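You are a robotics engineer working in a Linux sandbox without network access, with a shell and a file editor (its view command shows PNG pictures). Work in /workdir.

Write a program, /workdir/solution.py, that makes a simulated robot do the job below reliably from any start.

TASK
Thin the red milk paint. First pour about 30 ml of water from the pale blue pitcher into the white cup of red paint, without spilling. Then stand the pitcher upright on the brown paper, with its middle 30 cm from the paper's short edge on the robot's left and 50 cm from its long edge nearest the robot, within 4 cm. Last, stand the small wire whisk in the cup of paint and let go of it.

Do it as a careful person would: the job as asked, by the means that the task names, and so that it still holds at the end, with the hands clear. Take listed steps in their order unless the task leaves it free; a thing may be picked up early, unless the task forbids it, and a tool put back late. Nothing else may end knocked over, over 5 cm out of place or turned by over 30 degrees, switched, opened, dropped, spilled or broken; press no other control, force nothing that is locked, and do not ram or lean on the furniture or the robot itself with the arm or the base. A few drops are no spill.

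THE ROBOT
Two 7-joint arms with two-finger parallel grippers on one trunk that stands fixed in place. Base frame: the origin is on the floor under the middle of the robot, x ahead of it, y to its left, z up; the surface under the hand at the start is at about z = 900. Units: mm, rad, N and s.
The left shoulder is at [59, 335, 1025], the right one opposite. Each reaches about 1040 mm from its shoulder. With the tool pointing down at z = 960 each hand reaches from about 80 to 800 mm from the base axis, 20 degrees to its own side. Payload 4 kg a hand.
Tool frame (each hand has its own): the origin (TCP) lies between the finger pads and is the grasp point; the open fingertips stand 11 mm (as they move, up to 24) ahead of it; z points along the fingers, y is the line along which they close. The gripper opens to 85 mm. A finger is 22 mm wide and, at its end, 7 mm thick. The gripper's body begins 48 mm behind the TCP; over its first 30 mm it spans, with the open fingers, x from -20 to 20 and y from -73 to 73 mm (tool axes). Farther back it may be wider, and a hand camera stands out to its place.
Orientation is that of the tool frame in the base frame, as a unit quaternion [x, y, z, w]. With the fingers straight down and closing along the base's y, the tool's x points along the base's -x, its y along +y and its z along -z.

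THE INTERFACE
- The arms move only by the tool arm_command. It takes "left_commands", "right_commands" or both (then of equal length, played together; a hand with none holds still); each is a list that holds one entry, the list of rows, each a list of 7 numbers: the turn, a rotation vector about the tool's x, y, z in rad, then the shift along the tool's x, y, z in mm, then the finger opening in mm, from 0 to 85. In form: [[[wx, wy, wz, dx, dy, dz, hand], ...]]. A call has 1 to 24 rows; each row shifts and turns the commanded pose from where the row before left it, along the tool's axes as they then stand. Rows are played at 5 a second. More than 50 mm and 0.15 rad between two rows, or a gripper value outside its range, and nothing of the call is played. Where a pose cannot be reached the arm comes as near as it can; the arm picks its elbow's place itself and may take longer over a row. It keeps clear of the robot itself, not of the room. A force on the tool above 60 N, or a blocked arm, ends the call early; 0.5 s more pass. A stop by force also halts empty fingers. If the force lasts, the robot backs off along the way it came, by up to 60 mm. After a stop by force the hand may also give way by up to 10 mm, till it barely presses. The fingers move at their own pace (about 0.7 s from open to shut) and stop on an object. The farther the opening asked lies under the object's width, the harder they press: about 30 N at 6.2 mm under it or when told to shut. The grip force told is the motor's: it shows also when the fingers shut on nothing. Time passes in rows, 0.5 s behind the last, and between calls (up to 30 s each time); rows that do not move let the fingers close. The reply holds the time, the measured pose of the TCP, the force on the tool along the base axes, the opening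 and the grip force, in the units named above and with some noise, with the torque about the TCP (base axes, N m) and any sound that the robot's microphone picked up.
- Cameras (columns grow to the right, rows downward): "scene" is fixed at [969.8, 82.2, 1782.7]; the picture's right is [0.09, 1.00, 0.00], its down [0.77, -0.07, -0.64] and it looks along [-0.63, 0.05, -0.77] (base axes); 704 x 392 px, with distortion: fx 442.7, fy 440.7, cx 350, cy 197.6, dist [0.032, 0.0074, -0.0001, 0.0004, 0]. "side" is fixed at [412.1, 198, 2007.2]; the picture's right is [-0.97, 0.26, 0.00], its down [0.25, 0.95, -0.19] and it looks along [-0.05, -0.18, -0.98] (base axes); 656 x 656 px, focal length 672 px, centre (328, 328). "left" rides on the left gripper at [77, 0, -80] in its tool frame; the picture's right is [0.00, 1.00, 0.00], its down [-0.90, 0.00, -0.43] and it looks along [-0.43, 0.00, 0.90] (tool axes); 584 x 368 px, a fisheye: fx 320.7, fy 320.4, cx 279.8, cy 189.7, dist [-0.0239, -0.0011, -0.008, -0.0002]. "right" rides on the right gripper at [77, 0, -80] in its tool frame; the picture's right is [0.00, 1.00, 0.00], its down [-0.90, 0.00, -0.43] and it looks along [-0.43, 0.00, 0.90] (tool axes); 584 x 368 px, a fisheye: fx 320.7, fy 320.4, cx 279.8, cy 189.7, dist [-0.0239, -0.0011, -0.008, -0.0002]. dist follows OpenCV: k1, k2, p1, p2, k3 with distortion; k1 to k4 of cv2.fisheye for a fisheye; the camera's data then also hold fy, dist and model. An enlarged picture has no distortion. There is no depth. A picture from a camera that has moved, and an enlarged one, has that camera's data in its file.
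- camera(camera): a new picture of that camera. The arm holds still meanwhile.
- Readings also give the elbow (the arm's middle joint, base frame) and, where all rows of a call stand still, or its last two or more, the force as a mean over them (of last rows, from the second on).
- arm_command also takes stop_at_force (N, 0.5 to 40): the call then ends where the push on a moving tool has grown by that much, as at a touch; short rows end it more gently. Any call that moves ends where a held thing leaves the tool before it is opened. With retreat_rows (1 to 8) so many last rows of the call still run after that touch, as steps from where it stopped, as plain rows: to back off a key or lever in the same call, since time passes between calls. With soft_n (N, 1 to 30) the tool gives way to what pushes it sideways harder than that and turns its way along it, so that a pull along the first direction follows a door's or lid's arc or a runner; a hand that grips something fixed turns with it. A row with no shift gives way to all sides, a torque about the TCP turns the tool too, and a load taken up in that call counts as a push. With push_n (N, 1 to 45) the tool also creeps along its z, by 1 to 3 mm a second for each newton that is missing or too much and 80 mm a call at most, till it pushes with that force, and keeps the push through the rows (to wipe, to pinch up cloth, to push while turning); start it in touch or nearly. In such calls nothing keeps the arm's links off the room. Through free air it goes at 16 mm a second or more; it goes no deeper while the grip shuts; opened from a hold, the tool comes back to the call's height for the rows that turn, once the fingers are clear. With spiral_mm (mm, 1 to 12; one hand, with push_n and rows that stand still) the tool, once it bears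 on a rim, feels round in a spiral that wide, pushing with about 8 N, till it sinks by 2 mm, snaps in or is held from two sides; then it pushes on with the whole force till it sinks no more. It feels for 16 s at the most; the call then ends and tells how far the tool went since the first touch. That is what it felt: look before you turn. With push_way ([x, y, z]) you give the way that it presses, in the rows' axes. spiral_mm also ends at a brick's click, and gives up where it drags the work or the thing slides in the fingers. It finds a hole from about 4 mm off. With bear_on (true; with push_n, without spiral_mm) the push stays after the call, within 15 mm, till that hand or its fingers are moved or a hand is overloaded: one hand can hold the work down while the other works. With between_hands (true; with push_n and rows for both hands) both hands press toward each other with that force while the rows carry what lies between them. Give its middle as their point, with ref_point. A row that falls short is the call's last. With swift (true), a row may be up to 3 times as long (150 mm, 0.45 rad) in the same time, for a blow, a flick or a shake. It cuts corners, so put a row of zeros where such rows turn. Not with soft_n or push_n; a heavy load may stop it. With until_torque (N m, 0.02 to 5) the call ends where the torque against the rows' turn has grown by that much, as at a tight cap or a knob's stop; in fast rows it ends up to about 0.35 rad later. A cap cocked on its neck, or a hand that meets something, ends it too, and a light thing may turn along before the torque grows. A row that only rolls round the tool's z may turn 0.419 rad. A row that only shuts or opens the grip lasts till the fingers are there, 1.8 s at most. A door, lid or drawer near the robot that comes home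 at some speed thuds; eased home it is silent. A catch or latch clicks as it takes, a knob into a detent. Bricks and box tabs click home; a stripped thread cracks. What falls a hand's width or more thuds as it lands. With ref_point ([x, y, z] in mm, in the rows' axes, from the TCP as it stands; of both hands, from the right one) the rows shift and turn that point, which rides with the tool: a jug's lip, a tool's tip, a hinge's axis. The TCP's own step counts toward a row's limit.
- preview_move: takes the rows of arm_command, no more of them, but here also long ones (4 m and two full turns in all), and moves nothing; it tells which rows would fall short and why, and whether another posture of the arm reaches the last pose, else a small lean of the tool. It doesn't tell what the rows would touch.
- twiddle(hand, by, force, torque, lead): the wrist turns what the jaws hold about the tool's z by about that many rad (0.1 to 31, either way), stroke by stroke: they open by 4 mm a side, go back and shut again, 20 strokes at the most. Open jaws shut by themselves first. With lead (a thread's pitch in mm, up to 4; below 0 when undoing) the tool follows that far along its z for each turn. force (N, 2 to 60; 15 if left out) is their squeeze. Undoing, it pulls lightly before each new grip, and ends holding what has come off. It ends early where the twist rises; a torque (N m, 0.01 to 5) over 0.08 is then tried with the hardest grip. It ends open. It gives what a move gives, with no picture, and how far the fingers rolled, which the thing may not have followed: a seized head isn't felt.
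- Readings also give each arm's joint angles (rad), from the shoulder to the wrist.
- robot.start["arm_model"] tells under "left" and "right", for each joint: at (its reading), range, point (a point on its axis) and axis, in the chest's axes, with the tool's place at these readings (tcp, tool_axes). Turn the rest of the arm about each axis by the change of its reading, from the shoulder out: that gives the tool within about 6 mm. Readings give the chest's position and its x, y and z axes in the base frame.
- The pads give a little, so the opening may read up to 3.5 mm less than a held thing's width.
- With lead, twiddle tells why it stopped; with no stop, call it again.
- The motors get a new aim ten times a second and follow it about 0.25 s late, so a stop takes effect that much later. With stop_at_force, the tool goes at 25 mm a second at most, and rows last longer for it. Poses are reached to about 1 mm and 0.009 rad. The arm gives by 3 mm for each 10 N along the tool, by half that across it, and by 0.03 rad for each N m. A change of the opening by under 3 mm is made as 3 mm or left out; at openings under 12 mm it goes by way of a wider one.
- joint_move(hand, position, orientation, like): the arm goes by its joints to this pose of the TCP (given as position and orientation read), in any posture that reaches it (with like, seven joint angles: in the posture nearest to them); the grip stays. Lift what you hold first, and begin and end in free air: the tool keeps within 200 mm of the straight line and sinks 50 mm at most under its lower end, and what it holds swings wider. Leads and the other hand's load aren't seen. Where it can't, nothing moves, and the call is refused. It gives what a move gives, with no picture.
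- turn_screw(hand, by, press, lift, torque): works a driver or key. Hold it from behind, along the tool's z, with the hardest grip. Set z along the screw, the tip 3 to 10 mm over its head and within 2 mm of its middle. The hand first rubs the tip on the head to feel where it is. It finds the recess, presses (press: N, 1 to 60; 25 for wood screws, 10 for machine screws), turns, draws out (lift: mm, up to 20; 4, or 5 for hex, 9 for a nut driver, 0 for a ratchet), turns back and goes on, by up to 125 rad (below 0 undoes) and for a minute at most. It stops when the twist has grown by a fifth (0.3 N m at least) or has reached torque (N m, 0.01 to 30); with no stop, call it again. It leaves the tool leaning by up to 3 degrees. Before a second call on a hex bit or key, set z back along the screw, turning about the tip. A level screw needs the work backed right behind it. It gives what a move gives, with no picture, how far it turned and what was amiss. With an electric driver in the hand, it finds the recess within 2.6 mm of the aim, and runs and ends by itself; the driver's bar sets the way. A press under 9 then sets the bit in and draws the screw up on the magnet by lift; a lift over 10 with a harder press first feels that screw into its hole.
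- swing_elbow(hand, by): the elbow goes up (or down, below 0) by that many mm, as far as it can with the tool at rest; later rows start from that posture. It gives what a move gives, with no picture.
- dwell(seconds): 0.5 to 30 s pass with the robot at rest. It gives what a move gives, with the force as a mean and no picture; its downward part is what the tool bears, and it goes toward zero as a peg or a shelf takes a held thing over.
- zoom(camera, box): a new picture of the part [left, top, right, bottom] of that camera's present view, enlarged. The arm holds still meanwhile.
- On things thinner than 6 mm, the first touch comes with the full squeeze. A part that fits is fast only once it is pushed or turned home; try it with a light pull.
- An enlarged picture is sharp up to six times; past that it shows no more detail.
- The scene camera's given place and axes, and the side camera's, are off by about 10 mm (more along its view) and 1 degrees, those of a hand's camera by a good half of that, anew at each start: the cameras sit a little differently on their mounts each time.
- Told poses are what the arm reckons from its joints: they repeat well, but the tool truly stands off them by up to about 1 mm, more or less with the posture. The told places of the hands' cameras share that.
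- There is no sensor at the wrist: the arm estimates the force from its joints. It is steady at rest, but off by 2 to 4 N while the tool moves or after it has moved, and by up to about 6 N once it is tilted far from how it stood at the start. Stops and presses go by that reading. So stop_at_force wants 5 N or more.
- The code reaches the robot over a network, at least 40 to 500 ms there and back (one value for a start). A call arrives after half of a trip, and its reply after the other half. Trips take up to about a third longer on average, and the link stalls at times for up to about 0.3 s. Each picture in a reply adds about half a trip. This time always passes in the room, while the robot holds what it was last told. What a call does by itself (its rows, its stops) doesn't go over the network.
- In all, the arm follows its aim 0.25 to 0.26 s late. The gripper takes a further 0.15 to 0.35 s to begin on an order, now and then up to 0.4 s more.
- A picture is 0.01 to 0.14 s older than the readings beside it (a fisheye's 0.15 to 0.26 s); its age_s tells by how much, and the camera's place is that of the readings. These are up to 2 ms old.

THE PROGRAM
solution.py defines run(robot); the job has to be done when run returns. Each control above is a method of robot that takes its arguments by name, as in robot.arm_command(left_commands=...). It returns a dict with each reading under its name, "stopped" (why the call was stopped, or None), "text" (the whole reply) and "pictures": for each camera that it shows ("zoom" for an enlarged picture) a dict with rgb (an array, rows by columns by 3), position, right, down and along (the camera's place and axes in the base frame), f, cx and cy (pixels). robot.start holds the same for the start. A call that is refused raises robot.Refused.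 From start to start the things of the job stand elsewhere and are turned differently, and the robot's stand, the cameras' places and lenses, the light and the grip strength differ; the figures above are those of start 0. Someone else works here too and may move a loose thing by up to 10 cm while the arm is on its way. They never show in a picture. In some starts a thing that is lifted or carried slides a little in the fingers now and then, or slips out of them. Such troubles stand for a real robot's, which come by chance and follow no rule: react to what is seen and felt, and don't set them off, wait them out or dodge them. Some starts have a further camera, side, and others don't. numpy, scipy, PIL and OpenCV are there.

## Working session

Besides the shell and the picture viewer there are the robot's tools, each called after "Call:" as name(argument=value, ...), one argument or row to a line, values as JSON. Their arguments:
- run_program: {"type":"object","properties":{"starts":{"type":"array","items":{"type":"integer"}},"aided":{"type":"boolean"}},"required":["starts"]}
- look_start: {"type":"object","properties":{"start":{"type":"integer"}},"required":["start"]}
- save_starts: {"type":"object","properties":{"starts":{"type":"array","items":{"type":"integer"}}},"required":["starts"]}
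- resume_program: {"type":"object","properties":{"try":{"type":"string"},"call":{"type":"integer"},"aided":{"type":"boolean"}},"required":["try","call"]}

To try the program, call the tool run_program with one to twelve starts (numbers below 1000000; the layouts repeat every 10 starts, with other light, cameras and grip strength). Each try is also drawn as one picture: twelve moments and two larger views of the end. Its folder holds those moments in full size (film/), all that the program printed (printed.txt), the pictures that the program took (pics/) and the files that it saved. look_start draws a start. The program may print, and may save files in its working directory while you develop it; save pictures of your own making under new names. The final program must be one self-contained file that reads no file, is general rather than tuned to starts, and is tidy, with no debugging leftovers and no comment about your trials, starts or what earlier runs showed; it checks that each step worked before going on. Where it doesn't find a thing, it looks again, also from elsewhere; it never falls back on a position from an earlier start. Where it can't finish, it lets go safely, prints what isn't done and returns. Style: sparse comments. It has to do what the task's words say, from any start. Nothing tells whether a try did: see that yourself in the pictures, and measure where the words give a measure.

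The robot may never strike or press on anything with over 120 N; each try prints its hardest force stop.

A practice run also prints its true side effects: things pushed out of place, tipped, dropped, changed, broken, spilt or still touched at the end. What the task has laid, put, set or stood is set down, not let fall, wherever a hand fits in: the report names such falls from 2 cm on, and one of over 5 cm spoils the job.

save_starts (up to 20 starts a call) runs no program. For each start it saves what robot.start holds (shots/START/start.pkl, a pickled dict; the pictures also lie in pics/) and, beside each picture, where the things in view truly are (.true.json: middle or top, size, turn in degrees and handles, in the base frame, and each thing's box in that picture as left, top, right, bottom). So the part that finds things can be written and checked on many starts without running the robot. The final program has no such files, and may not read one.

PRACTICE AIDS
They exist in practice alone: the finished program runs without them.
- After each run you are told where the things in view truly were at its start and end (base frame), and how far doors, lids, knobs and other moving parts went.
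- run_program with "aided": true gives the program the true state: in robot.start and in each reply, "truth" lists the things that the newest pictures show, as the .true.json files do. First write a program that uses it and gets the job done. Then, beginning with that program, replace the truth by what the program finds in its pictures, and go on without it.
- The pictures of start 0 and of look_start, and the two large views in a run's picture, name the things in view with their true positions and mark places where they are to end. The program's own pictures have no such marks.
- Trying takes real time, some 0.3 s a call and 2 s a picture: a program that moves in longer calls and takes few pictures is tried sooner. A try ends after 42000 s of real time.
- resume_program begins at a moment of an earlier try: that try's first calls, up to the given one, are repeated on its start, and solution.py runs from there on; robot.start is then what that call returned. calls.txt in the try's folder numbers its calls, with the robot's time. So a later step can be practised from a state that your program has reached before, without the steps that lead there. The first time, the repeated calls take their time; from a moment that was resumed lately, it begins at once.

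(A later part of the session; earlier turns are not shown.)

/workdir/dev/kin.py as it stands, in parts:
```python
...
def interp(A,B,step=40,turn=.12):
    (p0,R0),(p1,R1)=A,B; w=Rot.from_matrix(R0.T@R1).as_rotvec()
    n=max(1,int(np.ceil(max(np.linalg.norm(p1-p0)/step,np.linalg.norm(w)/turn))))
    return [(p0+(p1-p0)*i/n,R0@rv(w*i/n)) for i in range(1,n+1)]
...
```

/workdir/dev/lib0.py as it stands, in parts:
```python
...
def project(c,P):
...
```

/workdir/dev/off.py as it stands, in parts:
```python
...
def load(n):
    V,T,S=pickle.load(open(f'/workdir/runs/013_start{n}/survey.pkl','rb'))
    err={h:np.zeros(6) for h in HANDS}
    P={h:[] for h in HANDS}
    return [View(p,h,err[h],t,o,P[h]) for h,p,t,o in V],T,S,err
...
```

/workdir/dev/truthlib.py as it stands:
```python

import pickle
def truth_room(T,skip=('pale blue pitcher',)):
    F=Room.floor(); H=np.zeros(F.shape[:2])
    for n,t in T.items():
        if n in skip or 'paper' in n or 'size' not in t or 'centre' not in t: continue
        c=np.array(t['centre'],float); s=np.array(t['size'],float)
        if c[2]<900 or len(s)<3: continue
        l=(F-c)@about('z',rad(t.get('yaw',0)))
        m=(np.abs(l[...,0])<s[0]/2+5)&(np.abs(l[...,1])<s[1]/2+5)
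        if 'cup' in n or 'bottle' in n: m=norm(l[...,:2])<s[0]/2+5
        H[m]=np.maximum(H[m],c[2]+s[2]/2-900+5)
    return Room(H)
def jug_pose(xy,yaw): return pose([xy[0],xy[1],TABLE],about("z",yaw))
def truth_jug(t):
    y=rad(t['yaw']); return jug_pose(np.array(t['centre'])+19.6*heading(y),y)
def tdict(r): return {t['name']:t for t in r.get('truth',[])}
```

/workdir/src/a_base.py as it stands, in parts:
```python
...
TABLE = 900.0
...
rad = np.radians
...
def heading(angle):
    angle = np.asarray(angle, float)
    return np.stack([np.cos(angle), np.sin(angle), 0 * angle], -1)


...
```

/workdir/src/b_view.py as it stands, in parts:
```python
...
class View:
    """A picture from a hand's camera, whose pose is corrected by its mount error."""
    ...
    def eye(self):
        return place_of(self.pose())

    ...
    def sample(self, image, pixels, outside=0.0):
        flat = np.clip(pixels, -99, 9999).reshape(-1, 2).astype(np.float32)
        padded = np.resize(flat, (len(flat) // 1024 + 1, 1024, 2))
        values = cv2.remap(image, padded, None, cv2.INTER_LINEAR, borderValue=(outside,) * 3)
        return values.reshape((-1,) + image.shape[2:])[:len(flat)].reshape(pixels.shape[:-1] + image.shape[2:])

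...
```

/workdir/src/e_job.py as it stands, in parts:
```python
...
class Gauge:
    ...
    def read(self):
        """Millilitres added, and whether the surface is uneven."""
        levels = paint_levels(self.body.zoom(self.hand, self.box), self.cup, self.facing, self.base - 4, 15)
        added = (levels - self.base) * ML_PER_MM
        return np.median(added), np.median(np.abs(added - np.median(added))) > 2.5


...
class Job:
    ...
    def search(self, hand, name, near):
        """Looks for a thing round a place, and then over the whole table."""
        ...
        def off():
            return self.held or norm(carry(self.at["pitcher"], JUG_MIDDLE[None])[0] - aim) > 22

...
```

View /workdir/runs/043_start170/film.png

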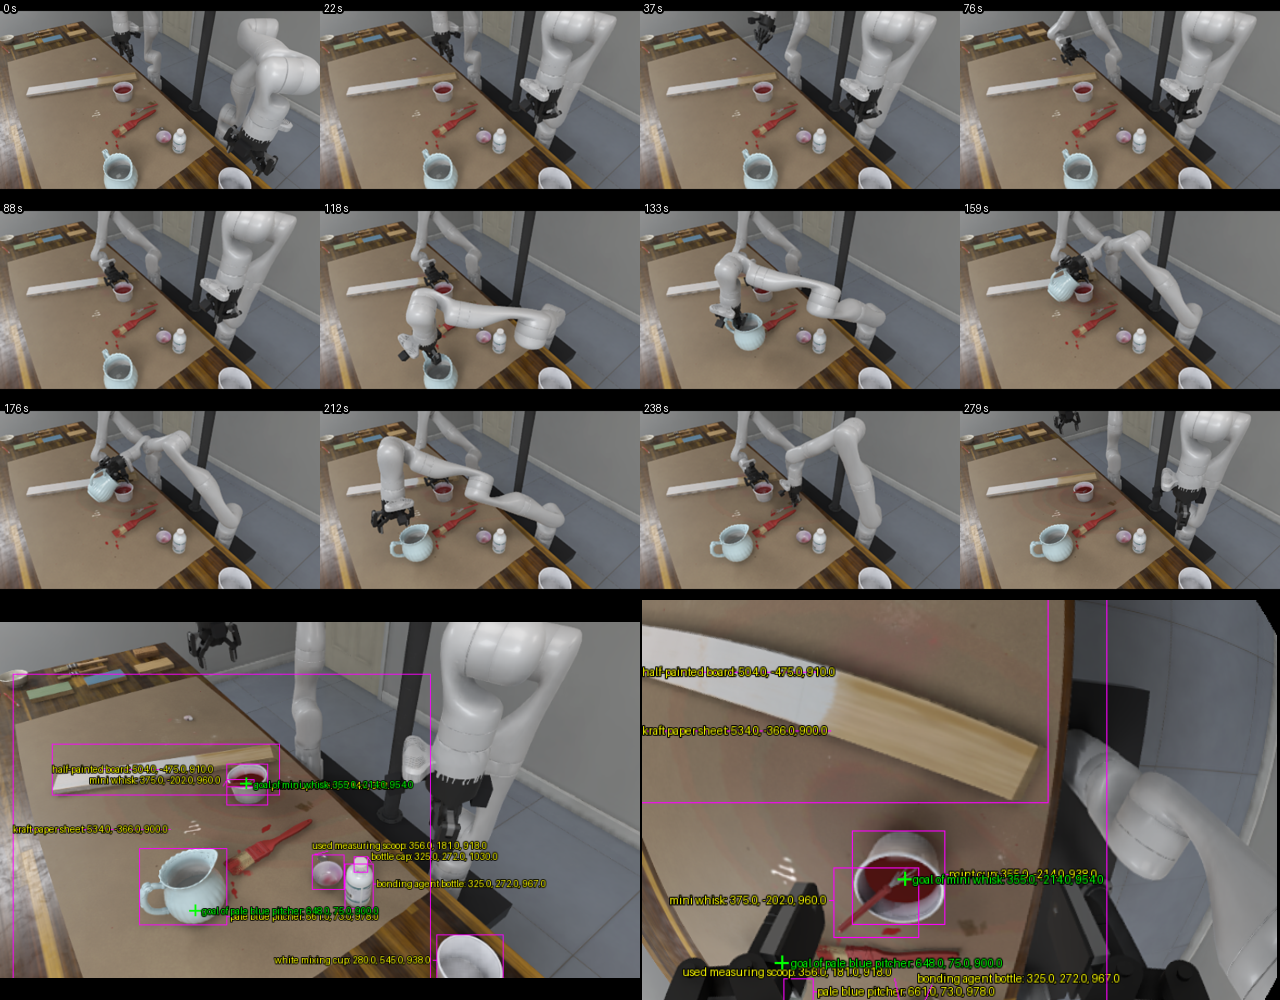

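```bash
cd /workdir; cat > dev/t60.py <<'E'
exec(open('/workdir/dev/off.py').read())
import json,re
CUPS={0:(358,-216),1:(502,-71),2:(521,-184),3:(195,-198),4:(498,-144),5:(357,-229),6:(225,-186),7:(247,-120),8:(291,-153),9:(524,-175)}
def amounts(run):
    d='/workdir/runs/'+run; J=json.load(open(d+'/pics/000_scene.json')); fs=sorted(glob.glob(d+'/film/*.png'))
    F=[cv2.GaussianBlur(cv2.imread(f)[...,::-1].astype(np.float32),(0,0),1.) for f in fs]
    v=View({**J,'rgb':F[0]},'scene',np.zeros(6),np.eye(4),0,[])
    cup=np.array(CUPS[int(run[-1])],float)
    r=np.arange(0,600,4.)+2; P=np.r_[cup,TABLE]+r[:,None,None]*heading(rad(np.arange(0,360,2.))); px=v.project(P)
    ok=(px>2).all(-1)&(px<v.size-2).all(-1)&(P[...,0]>185)&(P[...,0]<875)&(P[...,1]<300)
    A=np.log(v.sample(F[0],px)+5); ref=np.median(A[ok&(r[:,None]<300)],0); ok&=(np.abs((A-ref)[...,0]-(A-ref)[...,2])<.1)&(np.abs(A-ref)[...,1]<.4)
    out=[]; C=[l.split() for l in open(d+'/calls.txt')]; z=[float(c[1]) for c in C if c[-1]=='zoom']; dw=[float(c[1]) for c in C if c[-1]=='dwell' and z[0]<float(c[1])<z[-1]]
    for f,im in list(zip(fs,F))[1:]:
        t=int(re.search(r'_(\d+)s',f.split('/')[-1]).group(1))
        if t<z[0]: continue
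        dd=np.log(v.sample(im,px)+5)-A; m=ok&(np.abs(dd[...,1]-np.median(dd[...,1][ok]))<.3); e=dd[...,0]-dd[...,1]
        prof=np.array([np.median(e[i][m[i]]) if m[i].sum()>8 else np.nan for i in range(len(r))]); good=~np.isnan(prof)&(r>70); prof=np.interp(r,r[good],prof[good]); prof-=np.median(prof[r>480])
        prof[np.abs(prof)<.006]=0; out.append('%d:%.1f'%(t,(prof*2*np.pi*r*4)[r<480].sum()/3000))
    print(run[-3:],'pour %d-%d'%(z[0],z[-1]),'stops',[int(x) for x in dw],*out)
for run in sorted(sum([glob.glob('/workdir/runs/'+g+'*') for g in sys.argv[1].split(',')],[])): amounts(run.split('/')[-1])
E
python3 dev/t60.py 042,043; cat dev/off.py; cat dev/rec.py
```

```text
160 pour 129-186 stops [140, 159] 143:0.8 159:0.0 181:-0.0 221:1.3 254:2.8
161 pour 136-187 stops [151, 162] 147:0.2 165:0.9 185:0.8 221:0.4 252:1.5
162 pour 143-198 stops [170] 147:0.0 163:0.5 196:-2.7 222:0.1 260:1.5
163 pour 189-246 stops [208, 219] 194:-0.4 231:-0.5 257:0.2 295:1.7
164 pour 126-186 stops [139, 159] 137:0.9 163:0.3 185:0.0 218:0.6 242:1.6
165 pour 128-176 stops [150] 147:0.1 165:-5.0 190:0.0 228:2.8 240:3.1
166 pour 211-297 stops [233, 261] 222:-1.0 262:-1.5 311:-6.8 349:1.1
167 pour 213-280 stops [235, 248] 223:-0.1 248:-0.1 293:-0.0 330:3.1
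168 pour 219-275 stops [242] 257:-0.1 285:0.0 335:1.2
169 pour 134-185 stops [151, 162] 154:0.8 171:0.5 191:0.6 227:2.1 247:2.6
170 pour 145-181 stops [179] 159:0.5 176:0.3 212:0.6 238:-0.0 279:3.0
171 pour 155-185 stops [183] 184:0.1 223:-0.0 264:-0.6 295:0.0 341:-0.3
172 pour 139-169 stops [168] 151:0.2 168:0.3 192:0.6 228:0.4 255:3.1
173 pour 203-244 stops [228, 242] 219:0.2 244:1.2 292:0.5 331:4.3
174 pour 144-179 stops [161, 177] 152:0.0 171:0.6 206:0.0 234:0.0 273:2.1
175 pour 176-208 stops [192, 207] 208:0.0 251:-1.2 285:0.0 334:1.3
176 pour 208-241 stops [239] 219:0.5 259:-0.0 291:0.3 324:2.9
177 pour 217-255 stops [238, 254] 221:-0.1 263:0.0 295:-0.9 337:1.6
178 pour 224-263 stops [245, 261] 234:0.5 262:1.5 308:1.6 345:4.5
179 pour 132-156 stops [156] 139:0.1 168:0.0 190:0.1 224:1.5 242:1.7
import pickle,sys,time,glob
for f in sorted(glob.glob('/workdir/src/[a-d]*.py')): exec(compile(open(f).read(),f,'exec'))
def load(n):
    V,T,S=pickle.load(open(f'/workdir/runs/013_start{n}/survey.pkl','rb'))
    err={h:np.zeros(6) for h in HANDS}
    P={h:[] for h in HANDS}
    return [View(p,h,err[h],t,o,P[h]) for h,p,t,o in V],T,S,err
def mont(ims,cols,name='m.png',s=1):
    ims=[np.clip(i,0,255).astype(np.uint8) for i in ims]; ims=[np.dstack([i]*3) if i.ndim==2 else i for i in ims]
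    H=max(i.shape[0] for i in ims); W=max(i.shape[1] for i in ims); ims=[np.pad(i,((0,H-i.shape[0]),(0,W-i.shape[1]),(0,0))) for i in ims]
    while len(ims)%cols: ims.append(ims[0]*0)
    im=np.vstack([np.hstack(ims[i:i+cols]) for i in range(0,len(ims),cols)])[...,::-1]
    cv2.imwrite('/workdir/dev/'+name,cv2.resize(im,None,fx=s,fy=s,interpolation=cv2.INTER_AREA))
def cal(n):
    V,T,S,err=load(n); E=pickle.load(open('/workdir/dev/errs.pkl','rb'))[n]
    for h in HANDS: err[h][:]=E[h]
    return V,T,S
exec(open('/workdir/dev/truthlib.py').read())
def rec(run):
    L=pickle.load(open(glob.glob('/workdir/runs/'+run)[0]+'/log.pkl','rb'))
    P={h:[] for h in HANDS}
    for e in L:
        e['v']=View({**e['pic'],'rgb':cv2.imdecode(e['pic']['rgb'],1)},e['camera'],e['err'],e['tools'][e['camera']],e['opening'][e['camera']],P[e['camera']])
    for e in L[:9]: tints(e['v'])
    return L
def label(im,t):
    im=np.ascontiguousarray(np.clip(im,0,255).astype(np.uint8)); cv2.putText(im,t,(4,22),0,.7,(255,255,0),2); return im
def draw(im,v,T,shape,col=(255,0,0)):
    pts,_=outline(v,T,shape)
    for p in v.project(carry(T,pts)).clip(-9,2000): cv2.circle(im,tuple(p.astype(int)),1,col,-1)
    return im

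import pickle,sys,time,traceback
np.set_printoptions(linewidth=200,suppress=True,precision=2)
FL=[0,0]; LOG=[]; TRUTH={}; JOB=[]; VIEWS=[]
def tjug():
    t=TRUTH.get('pale blue pitcher'); return t and (np.array(t['centre'],float),t['yaw'],t['tilt'])
def say(*a): print('%5.1f'%JOB[0].body.now['time'],*a)
_call=Body.call
def call(self,name,**a):
    try: r=_call(self,name,**a)
    except self.robot.Refused as e: say('REFUSED',name,str(e)[:120]); raise
    for t in r.get('truth',[]) or []: TRUTH[t['name']]=t
    if r.get('stopped'): say('STOP',name,str(r['stopped'])[:80])
    j=JOB[0]
    if j.hold is not None and j.unloaded is not None:
        f=self.force(j.holder)[2]-j.unloaded; z=self.tool(j.holder)[2,3]
        if abs(f-FL[0])>3 or abs(z-FL[1])>.7: say('Fz %.1f z %.1f'%(f,z),name,list(a)[-1]); FL[:]=f,z
    if 'sound' in r.get('text','') or 'heard' in r.get('text',''): say('SOUND',[l for l in r['text'].splitlines() if 'sound' in l or 'heard' in l])
    return r
Body.call=call
_view=Body.view
def view(self,camera,p):
    v=_view(self,camera,p); j=JOB[0]; f=sys._getframe(2); tag=f.f_code.co_name if f.f_code.co_name[0]!='<' else f.f_back.f_code.co_name
    LOG.append(dict(tag=tag,time=self.now['time'],camera=camera,pic={**p,'rgb':cv2.imencode('.png',np.ascontiguousarray(p['rgb']))[1]},err=self.mount_error[camera],tools={h:self.tool(h) for h in HANDS},opening={h:self.opening(h) for h in HANDS},q={h:self.joints(h) for h in HANDS},truth=dict(TRUTH),at=dict(j.at),held=j.held,grip=j.grip,bearing=None if j.hold is None else j.hold.bearing))
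    return v
Body.view=view
_fit=fit_shape; SH=[0]
SS=[]
def fit_shape(*a,**k):
    T,s=_fit(*a,**k); SH[0]=s; SS.append(s); return T,s
def errs(name,T):
    if name=='pitcher' and tjug():
        c,y,t=tjug(); yaw,tilt=angles_of(T); return 'err %s yaw %.1f tilt %.1f/%d'%(np.round((carry(T,np.array([[-19.6,0,78.]]))[0]-c)@about('z',yaw),1),np.degrees(wrap(yaw-rad(y))),np.degrees(np.arccos(min(T[2,2],1))),t)
    t=TRUTH.get({'cup':'paint cup','whisk':'mini whisk'}.get(name))
    if t: return 'err %s tilt %s'%(np.round(carry(T,np.array([[36.5 if name=='whisk' else 0,0,0]]))[0,:2]-t['centre'][:2],1),t['tilt'])
    return ''
def wrapm(cls,name,after=None,before=None):
    f=getattr(cls,name)
    def g(self,*a,**k):
        if before: before(self,*a)
        r=f(self,*a,**k)
        if after: after(self,r,*a)
        return r
    setattr(cls,name,g)
D=lambda a:np.round(np.degrees(wrap(np.array(a)))).astype(int)
wrapm(Job,'__init__',lambda s,r,*a:JOB.append(s))
wrapm(Job,'survey',lambda s,r:say('survey',len(LOG),*[n+' '+errs(n,T) for n,T in s.at.items()],s.stand.round()))
wrapm(Job,'confirm',lambda s,r,h,n:say('confirm',n,errs(n,s.at[n]),'share %.2f'%SH[0] if n!='cup' else ''))
wrapm(Job,'search',lambda s,r,h,n,x:say('search',n,errs(n,s.at[n])),lambda s,h,n,x:say('searching',n,'share %.2f'%SH[0]))
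wrapm(Job,'see_grip',lambda s,r,*h:say('grip',errs('pitcher',s.pose_of('pitcher')),'sh',(np.array(SS[-6:])*100).astype(int),'turn',np.degrees(rotvec(axes_of(s.grip@inv(s.taken)))).round(1),'mm %.1f'%norm(place_of(inv(s.taken)@s.grip)),'open',s.body.opening(s.worker),'z %.0f'%(place_of(s.pose_of('pitcher'))[2]-TABLE)))
G0=[None]
def _lv(s): G0[0]=s.grip
wrapm(Job,'level_jug',None,_lv)
wrapm(Job,'rated_holds',lambda s,r,J:say('holds',D(angles_of(J)[0]),D(r.bearing[:1]),r.merit[:1]))
wrapm(Job,'press',lambda s,r:say('press',D(s.hold.bearing),D(s.hold.pitch),s.body.force(s.holder),s.unloaded))
wrapm(Job,'travel',lambda s,r,h,w:say('travel',h,None if r is None else {k:(D(r[k]).tolist() if k in('yaw','handle','roll','bearing') else round(float(r[k]),2)) for k in('index','yaw','handle','roll','bearing','ease','cost') if k in r}) if r is None or 'index' in r else None)
WAY=[None]
def _pl(s,r,n,*p):
    WAY[0]=r; say('way',n,{k:(D(r[k]).tolist() if k in('yaw','handle','roll') else round(float(r[k]),2)) for k in('yaw','swing','handle','roll','ease','cost') if k in r},'open',s.body.opening(s.worker))
wrapm(Job,'planned',_pl)
wrapm(Job,'set_down',lambda s,r,T:say('set down dz %.1f'%(place_of(s.body.tool(s.worker)@inv(s.grip))[2]-place_of(T)[2])))
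wrapm(Job,'stand_whisk',lambda s,r:say('whisk share %.2f'%SH[0],TRUTH.get('mini whisk'),TRUTH.get('paint cup')))
def _rd(s,r):
    j=JOB[0]; c=TRUTH.get('paint cup',{}); say('gauge tilt %.1f'%np.degrees(angles_of(j.pose_of('pitcher'))[1]),'ml %.1f'%r[0]+'~'*int(r[1]),'Fz %.0f'%(j.body.force(j.holder)[2]-j.unloaded),j.body.opening(j.worker),c.get('centre'),c.get('tilt'),'real %.0f'%(time.time()-T0))
_read=Gauge.read
wrapm(Gauge,'read',_rd)
GA=[]
wrapm(Stream,'weigh',lambda s,r,t,*a:say('stream brink %.1f out %.1f churn %d beat %.1f'%(np.degrees(s.likely(s.brink)),s.likely(s.after(t)),s.likely(s.churns),2*t)))
wrapm(Stream,'settle',None,lambda s,a:say('SETTLE %.1f expected %.1f'%(a,s.likely(s.out))))
wrapm(Gauge,'__init__',lambda s,r,*a:(GA.append(s),say('base %.1f'%np.median(s.base))))
def _fin(s,r):
    if GA and s.hold is not None: say('FINAL ml %.1f'%_read(GA[0])[0],'reckoned %.1f'%s.poured)
wrapm(Job,'stand_jug',_fin)
wrapm(Job,'free_cup',lambda s,r:say('freed real %.0f'%(time.time()-T0)))
if DRY:
    def meter(self,yaw):
        self.move(self.worker,[pouring(self.at['cup'],yaw,FIRST_TILT)@self.grip],5,turn=.02); g=Gauge(self.body,self.holder,self.at['cup'],self.hold.bearing)
        self.tilt=FIRST_TILT; self.tip(yaw,rad(44),.03); g.read(); self.tip(yaw,FIRST_TILT,.03); self.poured=30
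    Job.meter=meter
_att=attempt
def attempt(*a):
    try: return _att(*a)
    except Exception as e:
        if not isinstance(e,Trouble): traceback.print_exc(file=sys.stdout)
        raise
_run=run
def run(robot):
    global T0
    T0=time.time(); out=sys.stdout; sys.stdout=open('out.txt','w',buffering=1)
    for t in robot.start.get('truth',[]) or []: TRUTH[t['name']]=t
    try: _run(robot)
    except Exception: traceback.print_exc(file=sys.stdout)
    finally:
        say('end real %.1f min'%((time.time()-T0)/60)); sys.stdout=out; pickle.dump(LOG,open('log.pkl','wb'))
```

View /workdir/runs/043_start171/film.png

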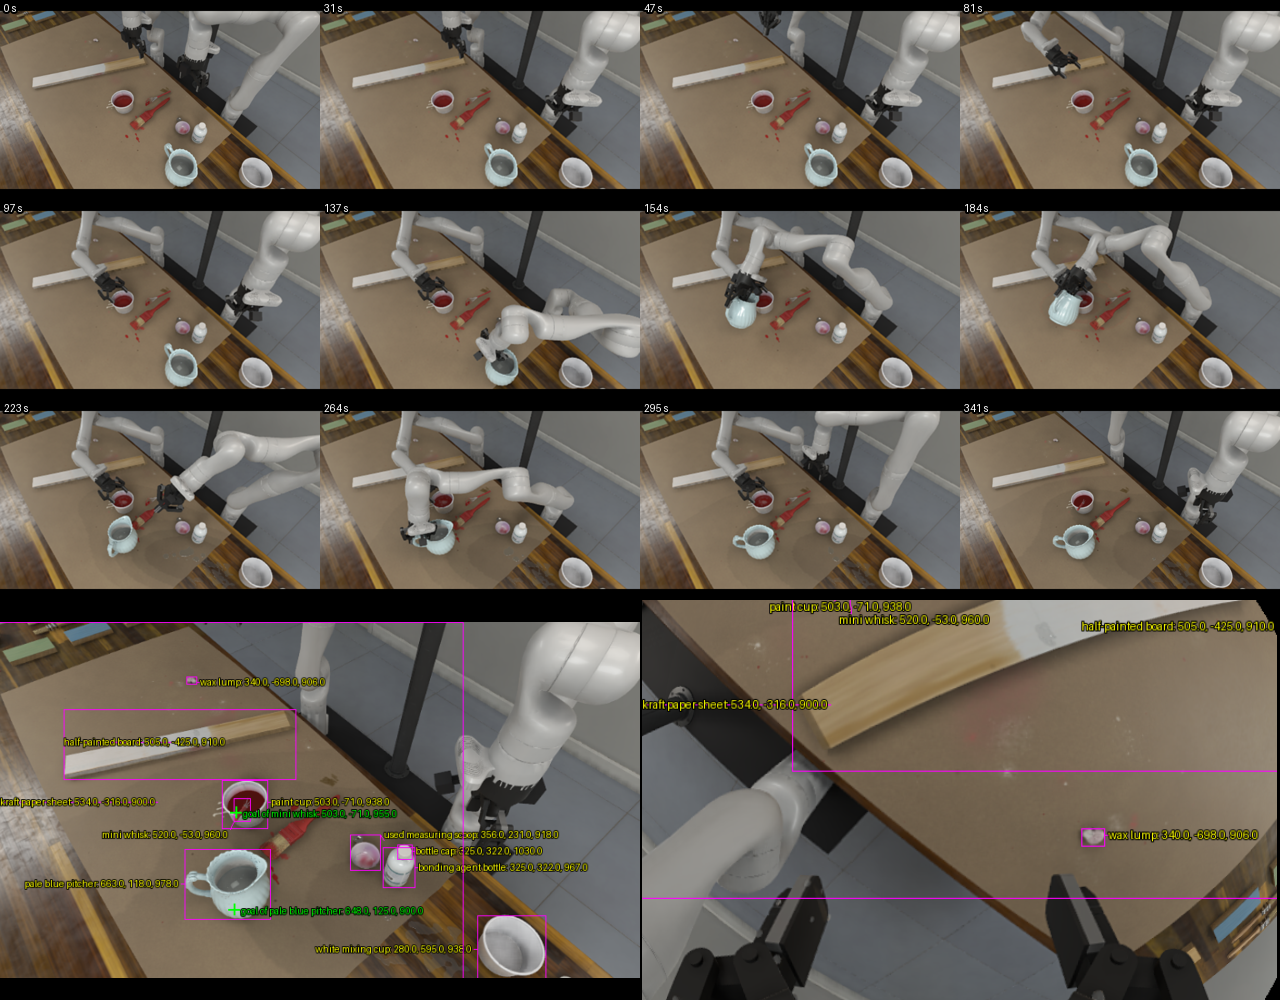

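```bash
cd /workdir; ls -lt dev | head -30; ls runs | cut -d_ -f1 | uniq -c | tr '\n' ' '; for f in e13 e14 e15 e16; do echo "== $f"; cat dev/$f.py | cut -c1-220; done
```

```text
total 13940
-rw-r--r-- 1 agent agent    1785 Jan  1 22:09 t60.py
-rw-r--r-- 1 agent agent    5969 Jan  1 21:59 mc_a.txt
-rw-r--r-- 1 agent agent    3054 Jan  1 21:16 mc1.py
-rw-r--r-- 1 agent agent    3054 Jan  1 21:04 mc.py
-rw-r--r-- 1 agent agent     651 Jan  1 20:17 t65.py
-rw-r--r-- 1 agent agent    1876 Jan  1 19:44 x6.py
-rw-r--r-- 1 agent agent     780 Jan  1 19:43 t64.py
-rw-r--r-- 1 agent agent    1324 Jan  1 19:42 t63.py
-rw-r--r-- 1 agent agent   24116 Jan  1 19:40 churn.pkl
-rw-r--r-- 1 agent agent    1491 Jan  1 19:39 t62.py
-rw-r--r-- 1 agent agent     933 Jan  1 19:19 t61.py
-rw-r--r-- 1 agent agent  467464 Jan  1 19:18 m.png
-rw-r--r-- 1 agent agent    2284 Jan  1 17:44 x5.py
-rw-r--r-- 1 agent agent    1070 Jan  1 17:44 t56.py
-rw-r--r-- 1 agent agent     879 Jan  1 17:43 t59.py
-rw-r--r-- 1 agent agent     984 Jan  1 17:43 t58.py
-rw-r--r-- 1 agent agent     974 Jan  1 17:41 t57.py
-rwxr-xr-x 1 agent agent     525 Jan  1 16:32 sum2.sh
-rw-r--r-- 1 agent agent    6021 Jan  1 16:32 rec.py
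-rw-r--r-- 1 agent agent     615 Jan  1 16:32 t55.py
-rw-r--r-- 1 agent agent     646 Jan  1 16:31 t54.py
-rw-r--r-- 1 agent agent    1401 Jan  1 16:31 t53.py
-rw-r--r-- 1 agent agent    3431 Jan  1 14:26 t50.py
-rw-r--r-- 1 agent agent    1264 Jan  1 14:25 t52.py
-rw-r--r-- 1 agent agent    1451 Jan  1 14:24 t51.py
-rw-r--r-- 1 agent agent    2084 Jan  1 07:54 x4.py
-rw-r--r-- 1 agent agent    1768 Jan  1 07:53 t49.py
-rw-r--r-- 1 agent agent    2553 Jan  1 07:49 t48.py
-rw-r--r-- 1 agent agent   50449 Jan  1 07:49 pours.pkl
      1 002       1 003       1 004       1 005       1 006       1 007       1 008       1 009       1 010       1 011       2 012      10 013       1 014       1 015       1 016       1 017       1 018       1 019       1 020       1 021       4 023       2 024       3 025       9 026       7 027       3 028      11 029      10 030      12 032      12 033      10 034      10 035      12 036      10 037      10 038       8 039      10 040      12 041      10 042      10 043 == e13

def reach_plan(b,hand,paths,room,cost=0):
    # paths: steps x ways, from the high pose to the work pose
    arm=b.arms[hand]; q,i=arm.postures(paths[-1],b.joints(hand),12)
    qs,e=track(arm,q,paths[::-1][1:,i],room,False)
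    return qs[-1],i,e
def high_of(arm,T,back,up=80):
    pre=T@pose([0,0,-back]); return pre,shifted(pre,up*UP+50*unit((arm.shoulder-place_of(pre))*[1,1,0]))
def whisk_in_cup(cup,az,roll,slope=rad(41)):
    R=about('z',az+np.pi)@about('y',slope+0*az)@about('x',roll)
    head=np.r_[cup[:2],TABLE+22]-24*heading(az)
    return pose(head-R@np.array([68.,0,0]),R)
def pick_whisk(b,T,room,cup,azs,H):
    hand='left'; arm=b.arms[hand]; w=T['mini whisk']; y=rad(w['yaw'])
    W=pose([*w['centre'][:2],TABLE+11],about('z',y)@about('y',-rad(4.5)))
    grips=np.array([pose([-55,0,15],about('y',-rad(WLEAN))@np.array([[s,0,0],[0,-s,0],[0,0,-1.]]).T) for s in(1,-1)])
    G=W@grips; pre,high=high_of(arm,G,130)
    q,i=arm.postures(G,b.joints(hand),12)
    qh,e0=track(arm,q,np.concatenate([blend(G,pre,3),blend(pre,high,2)])[:,i],Room(room.heights*(room.heights>40)),False,30)
    k=best(np.where(e0>0,e0,-99),12); j,az,roll=combinations(k,azs,rad([-75.,-50,0,50,75]))
    over=shifted(whisk_in_cup(cup,az,roll),110*UP)@grips[i[j]]; up=shifted(G,120*UP)[i[j]]
    path=np.concatenate([up[None],blend(up,over,10),blend(over,shifted(over,-110*UP),3)])
    _,e1=track(arm,q[j],path,Room(room.heights*(room.heights>90)).beside(np.r_[carry(H,HAND_BALLS[:,:3]+50*HAND_SPREAD),carry(H,np.array([[0,0,-230.],[0,0,-300]]))],np.r_[HAND_BALLS[:,3],47,47]),False,10); e=np.minimum(e
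    k=best(np.where(e>0,e,-99),10); k=k[travel(b,hand,qh[-1][j[k]],-e[k],room)]; g=grips[i[j[k]]]
    print('whisk az',np.degrees(az[k]),np.degrees(roll[k]),e[k])
    b.set_fingers(hand,30); print(b.follow(hand,[pre[i[j[k]]]])); v=b.look(hand); b.zoom(hand,v.box_round(carry(W,np.array([[-90,0,0],[90,0,0.]])),30))
    print(b.follow(hand,[W@g@pose([0,0,-20])],step=20),b.follow(hand,[W@g],step=5),b.force(hand)); b.look(hand)
    b.set_fingers(hand,0); print('shut',b.opening(hand),b.force(hand)); b.look(hand)
    print(b.follow(hand,[up[k]],step=15),b.opening(hand),tdict(b.call('camera',camera=hand))['mini whisk'],np.round(place_of(b.tool(hand)@inv(g))))
    return g,az[k],roll[k]
def hold_pose(cup,az,kind,pitch,depth=0):
    d=-heading(az); z=d*np.cos(pitch)-UP*np.sin(pitch); y=np.cross(d,UP); R=np.array([np.cross(y,z),y,z]).T
    if kind=='press':
        contact=np.r_[cup[:2],TABLE+75]-24*d
        return pose(contact+R@np.array([11,0,-2.]),R)
    R=rotation(-d*rad(TAPER))@R
    return pose(np.r_[cup[:2],TABLE+72+depth]-53*y,R)
def cupstate(b,tag,cam='right',box=None):
    r=b.call('zoom',camera=cam,box=box) if box else b.call('camera',camera=cam); c=tdict(r).get('paint cup',{}); w=tdict(r).get('mini whisk',{}); p=tdict(r).get('pale blue pitcher',{})
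    print(tag,b.now['time'],'cup',c.get('centre'),c.get('tilt'),c.get('yaw'),'F',b.force('right'),b.opening('right'),'jug',p.get('tilt'),'whisk',w.get('centre'),w.get('tilt'))
    LOG.append((tag,b.now['time'],r['pictures'],b.tool('right'),b.tool('left'),tdict(r))); return r
def hold(b,cup,az,kind,pitch,room,force):
    hand='right'; arm=b.arms[hand]; H=hold_pose(cup,az,kind,pitch)
    over=shifted(H,35*UP); high=shifted(H,170*UP+60*heading(az))
    q,i,e=reach_plan(b,hand,np.concatenate([high[None],blend(high,H,5)])[:,None],room.changed(cup,70,0))
    k=best(np.where(e>0,e,-99),10); travel(b,hand,q[k],-e[k],room)
    if kind!='press': b.set_fingers(hand,26)
    print(b.follow(hand,[over],step=25)); cupstate(b,'over')
    if kind=='press':
        b.follow(hand,[shifted(H,3*UP)],step=8); b.wait(.5); f0=b.force(hand)[2]
        for k in range(12):
            b.shift(hand,-1.5*UP,2); print('  ',k,np.round(place_of(b.tool(hand))-place_of(H),1),b.force(hand))
            if b.force(hand)[2]-f0>force: break
        H=shifted(H,(3-1.5*(k+1))*UP)
    else:
        print(b.follow(hand,[H],step=8)); b.set_fingers(hand,0); cupstate(b,'shut')
        if force: b.shift(hand,-force*UP,1)
    cupstate(b,'held'); return H
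def watch(b,tag,n):
    out=[]
    for i in range(n):
        r=b.call('arm_command',right_commands=[[[0,0,0,0,0,0,b.asked['right']]]]); c=tdict(b.call('camera',camera='right')).get('paint cup',{})
        out.append('%.1f:%d,%d,%d/%d/%d'%(r['time'],*c['centre'],c['tilt'],c['yaw']))
        if c['tilt']>8: print(tag,*out); raise SystemExit
    print(tag,b.opening('right'),*out)
def unhold(b,H,kind,az):
    hand='right'; watch(b,'before',1)
    if kind=='press':
        b.shift(hand,(place_of(b.tool(hand))[2]-place_of(H)[2]+PRESS_UP)*UP,1.); watch(b,'eased',6)
    else:
        o0=b.opening(hand)
        for o in RELEASE: b.set_fingers(hand,o0+o); watch(b,'open +%d'%o,5)
    b.follow(hand,[shifted(H,40*UP)],step=4); watch(b,'lifted',3)
    b.follow(hand,[shifted(H,60*UP+70*heading(az))],step=15); cupstate(b,'away')
PRESS_UP=3
LOG=[]; WLEAN=0; TAPER=6; RELEASE=[14,20]
== e14

def run(robot):
    b=Body(robot); T=tdict(robot.start); T.update(tdict(b.call('camera',camera='side')))
    room=truth_room(T,()); cup=np.array(T['paint cup']['centre'],float); az=rad(250)
    g,waz=pick_whisk(b,T,room,cup,rad([40.,60,80,100]))
    H=hold(b,cup,az,'press',rad(10),room,15); b.call('camera',camera='scene')
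    over=shifted(whisk_in_cup(cup,waz),90*UP)@g
    print(b.follow('left',[over],step=25)); cupstate(b,'whisk over'); print(np.round(place_of(over@inv(g))))
    v=b.view('scene',robot.start['pictures']['scene']); b.zoom('scene',v.box_round(cup[None]+40*UP,70))
    b.follow('left',[shifted(over,60*UP+100*heading(waz))],step=25)
    unhold(b,H,'press',az)
== e15

import time
def wall_points(cup,az):
    z=np.arange(14,66,.2); a=az[:,None]+rad(np.linspace(-4,4,7))
    return np.r_[cup[:2],TABLE]+heading(a)[:,:,None]*(43+z*.11)[:,None]+z[:,None]*UP,z
def edges(v,cup,az):
    P,z=wall_points(cup,az); px=v.project(P); rgb=v.sample(v.rgb,px).mean(1)+4
    f=ndimage.gaussian_filter1d(np.log(rgb[...,1]/rgb[...,0]),3,axis=1,order=1)
    return z[f.argmax(1)],f.max(1)
def pour_test(b,T,room,cup,V):
    hand='left'; arm=b.arms[hand]; J=truth_jug(T['pale blue pitcher']); full=room.changed(place_of(J),115,160); room=truth_room(T)
    g=jug_grip(-1,rad(-25)); yaw=rad(160); G=J@g; pre,high=high_of(arm,G,80); up=shifted(J,CARRY_HEIGHT*UP)
    q,_=arm.postures(G[None],b.joints(hand),24); qh,e0=track(arm,q,np.concatenate([blend(G,pre,2),blend(pre,high,2)])[:,None].repeat(len(q),1),room,False)
    at=lambda t: shifted(pouring(cup,yaw,rad(t)),V['fwd']*heading(yaw)+V['high']*UP+8*heading(yaw-np.pi/2))
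    path=np.concatenate([up[None],jug_route(up[None],at(30.)[None],np.array([0.]),np.array([100.]))[:,0],at(np.linspace(30,85,6)[1:])])
    _,e1=track(arm,q,(path@g)[:,None].repeat(len(q),1),room,opening=60); e=np.minimum(e0,e1); k=best(np.where(e>0,e,-99),8); print('ease',e[k])
    travel(b,hand,qh[-1][k],-e[k],full); b.follow(hand,[pre]); b.follow(hand,[G],step=12); f0=b.force(hand); b.set_fingers(hand,72); b.set_fingers(hand,0); print('opening',b.opening(hand))
    b.follow(hand,[up@g],step=8); print('lifted',b.opening(hand),b.wait(1)['left_mean force'],f0)
    cup=np.array(cupstate(b,'cup')['truth'] and tdict(b.now).get('paint cup',{'centre':cup})['centre'],float)
    H=hold(b,cup,rad(V['az']),V['kind'],rad(V['pitch']),room,V['force'])
    v=b.look('right'); az=rad(V['az']+180+np.arange(-45,46,10.)+(0 if V['kind']=='press' else -25)); P,_=wall_points(cup,az); box=[int(x) for x in v.box_round(P.reshape(-1,3),25)]
    def level(tag):
        r=cupstate(b,tag,box=box); return edges(b.view('right',r['pictures']['zoom']),cup,az)[0]
    print(b.follow(hand,np.concatenate([path[1:13],at(np.linspace(30,45,6)[1:])])@g,step=25,turn=.06,ease=True)); z0=level('base'); print(z0); cupstate(b,'45'); t=45.; wet=False
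    while t<(47 if DRY else 85):
        t1=t+(V['step'] if wet else 1.); b.follow(hand,[at(t1)@g],turn=.03,start=at(t)@g); t=t1
        d=level('tilt %.1f'%t)-z0; rise=np.median(d); print('    rise %.2f'%rise,np.round(d,1),b.opening(hand),b.force(hand)); c=tdict(b.now).get('paint cup',{})
        wet|=rise>.25
        if wet: cupstate(b,'wide')
        if rise>3.6 or c.get('tilt',0)>4 or time.time()-T0>4500: break
    b.follow(hand,at(np.linspace(t,t-14,5)[1:])@g,turn=.06,start=at(t)@g); print('    rise',np.median(level('back')-z0))
    if c.get('tilt',0)>4: return
    for s in(1,3): b.wait(s); print('    rise',np.median(level('back')-z0))
    b.follow(hand,at(np.linspace(t-14,30,5)[1:])@g,turn=.06); cupstate(b,'30')
    unhold(b,H,V['kind'],rad(V['az']))
def whisk_test(b,T,room,cup,V):
    g,waz,roll=pick_whisk(b,T,room,cup,rad(np.arange(0,360,20.)),hold_pose(cup,rad(V['az']),V['kind'] or 'press',rad(V['pitch'])))
    if V['kind']: H=hold(b,cup,rad(V['az']),V['kind'],rad(V['pitch']),room,V['force'])
    else: H=hold_pose(cup,rad(250),'press',rad(10)); H=shifted(H,60*UP+130*heading(rad(250))); q,_=b.arms['right'].postures(H[None],b.joints('right'),12); travel(b,'right',q,-ease_of(b.arms['right'],q,room),room)
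    cup=np.array(cupstate(b,'cup')['truth'] and tdict(b.now)['paint cup']['centre'],float)
    W=whisk_in_cup(cup,waz,roll)@g; assert not b.follow('left',[shifted(W,110*UP)],step=25); cupstate(b,'over'); b.follow('left',[shifted(W,55*UP)],step=12); cupstate(b,'near'); print(np.round(place_of(shifted(W,55*UP)@i
    v=b.view('scene',robot_start['pictures']['scene']); b.zoom('scene',v.box_round(cup[None]+40*UP,70))
    if DRY:
        b.follow('left',[shifted(W,150*UP)])
    else:
        for dz in(35,18,0):
            b.follow('left',[shifted(W,dz*UP)],step=6); cupstate(b,'down %d'%dz); print(b.force('left'))
            if tdict(b.now)['paint cup']['tilt']>6: return
        b.set_fingers('left',25); cupstate(b,'released'); b.follow('left',[W@pose([0,0,-50])],step=12); cupstate(b,'left away'); b.wait(3); cupstate(b,'waited'); b.zoom('scene',v.box_round(cup[None]+40*UP,70))
    if V['kind']: unhold(b,H,V['kind'],rad(V['az']))
def run(robot):
    global T0,robot_start,RELEASE
    T0=time.time(); robot_start=robot.start
    V=dict(test='pour',kind='press',az=250,pitch=8,force=15,step=1.,fwd=12,high=8,release=[3.5,12]); V.update(VARIANTS[tuple(robot.start['pictures']['scene']['position'])]); print(V); RELEASE=V['release']
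    b=Body(robot); T=tdict(robot.start); T.update(tdict(b.call('camera',camera='side' if 'side' in robot.start['pictures'] else 'scene')))
    room=truth_room(T,()); cup=np.array(T['paint cup']['centre'],float)
    try: (pour_test if V['test']=='pour' else whisk_test)(b,T,room,cup,V)
    finally: pickle.dump(LOG,open('log.pkl','wb')); print('real minutes',(time.time()-T0)/60)
== e16

import time
def scene(b,tag,cup):
    v=b.view('scene',robot_start['pictures']['scene']); r=b.call('zoom',camera='scene',box=[int(x) for x in v.box_round(cup[None],90)]); LOG.append(('S'+tag,b.now['time'],r['pictures'],None,None,None))
def whisk_test(b,T,room,cup,V):
    az=rad(V['az'])
    if V['dips']: g,waz,roll=pick_whisk(b,T,room,cup,rad(np.arange(0,141,20.)),hold_pose(cup,az,'press',rad(8)))
    scene(b,'0',cup)
    H=hold(b,cup,az,'press',rad(8),room,V['force'])
    cup=np.array(cupstate(b,'ref')['truth'] and tdict(b.now)['paint cup']['centre'],float)
    for n in range(V['presses']):
        b.shift('right',(place_of(b.tool('right'))[2]-place_of(H)[2]+4)*UP,V['up']); watch(b,'eased',3); cupstate(b,'eased')
        f0=b.force('right')[2]; b.shift('right',-3*UP,2)
        for k in range(12):
            b.shift('right',-1.5*UP,2)
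            if b.force('right')[2]-f0>V['force']: break
        H=shifted(b.tool('right'),-(k+1)*1.2*UP); cupstate(b,'again')
    if V['dips']:
        W=whisk_in_cup(cup,waz,roll)@g; assert not b.follow('left',[shifted(W,110*UP)],step=25); b.follow('left',[shifted(W,55*UP)],step=12); cupstate(b,'near')
        for n in range(V['dips']):
            if n: b.follow('left',[shifted(W,55*UP)],step=8); b.wait(4); cupstate(b,'up')
            for dz in(30,15,3):
                b.follow('left',[shifted(W,dz*UP)],step=V['step']); cupstate(b,'down %d'%dz); print(b.force('left'))
            b.wait(2); cupstate(b,'in')
        b.set_fingers('left',25); cupstate(b,'released'); b.follow('left',[W@pose([0,0,-50])],step=12); cupstate(b,'left away'); b.wait(5); cupstate(b,'waited'); scene(b,'1',cup)
    b.shift('right',(place_of(b.tool('right'))[2]-place_of(H)[2]+4)*UP,V['up']); watch(b,'eased',4); cupstate(b,'eased')
    b.follow('right',[shifted(H,50*UP+70*heading(az))],step=10); cupstate(b,'away'); b.wait(3); cupstate(b,'end'); scene(b,'2',cup)
def run(robot):
    global T0,robot_start
    T0=time.time(); robot_start=robot.start
    V=dict(az=250,force=17,dips=0,presses=0,step=6,up=1.); V.update(VARIANTS[tuple(robot.start['pictures']['scene']['position'])]); print(V)
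    b=Body(robot); T=tdict(robot.start); T.update(tdict(b.call('camera',camera='side' if 'side' in robot.start['pictures'] else 'scene')))
    room=truth_room(T,()); cup=np.array(T['paint cup']['centre'],float)
    try: whisk_test(b,T,room,cup,V)
    finally: pickle.dump(LOG,open('log.pkl','wb')); print('real minutes',(time.time()-T0)/60)
```

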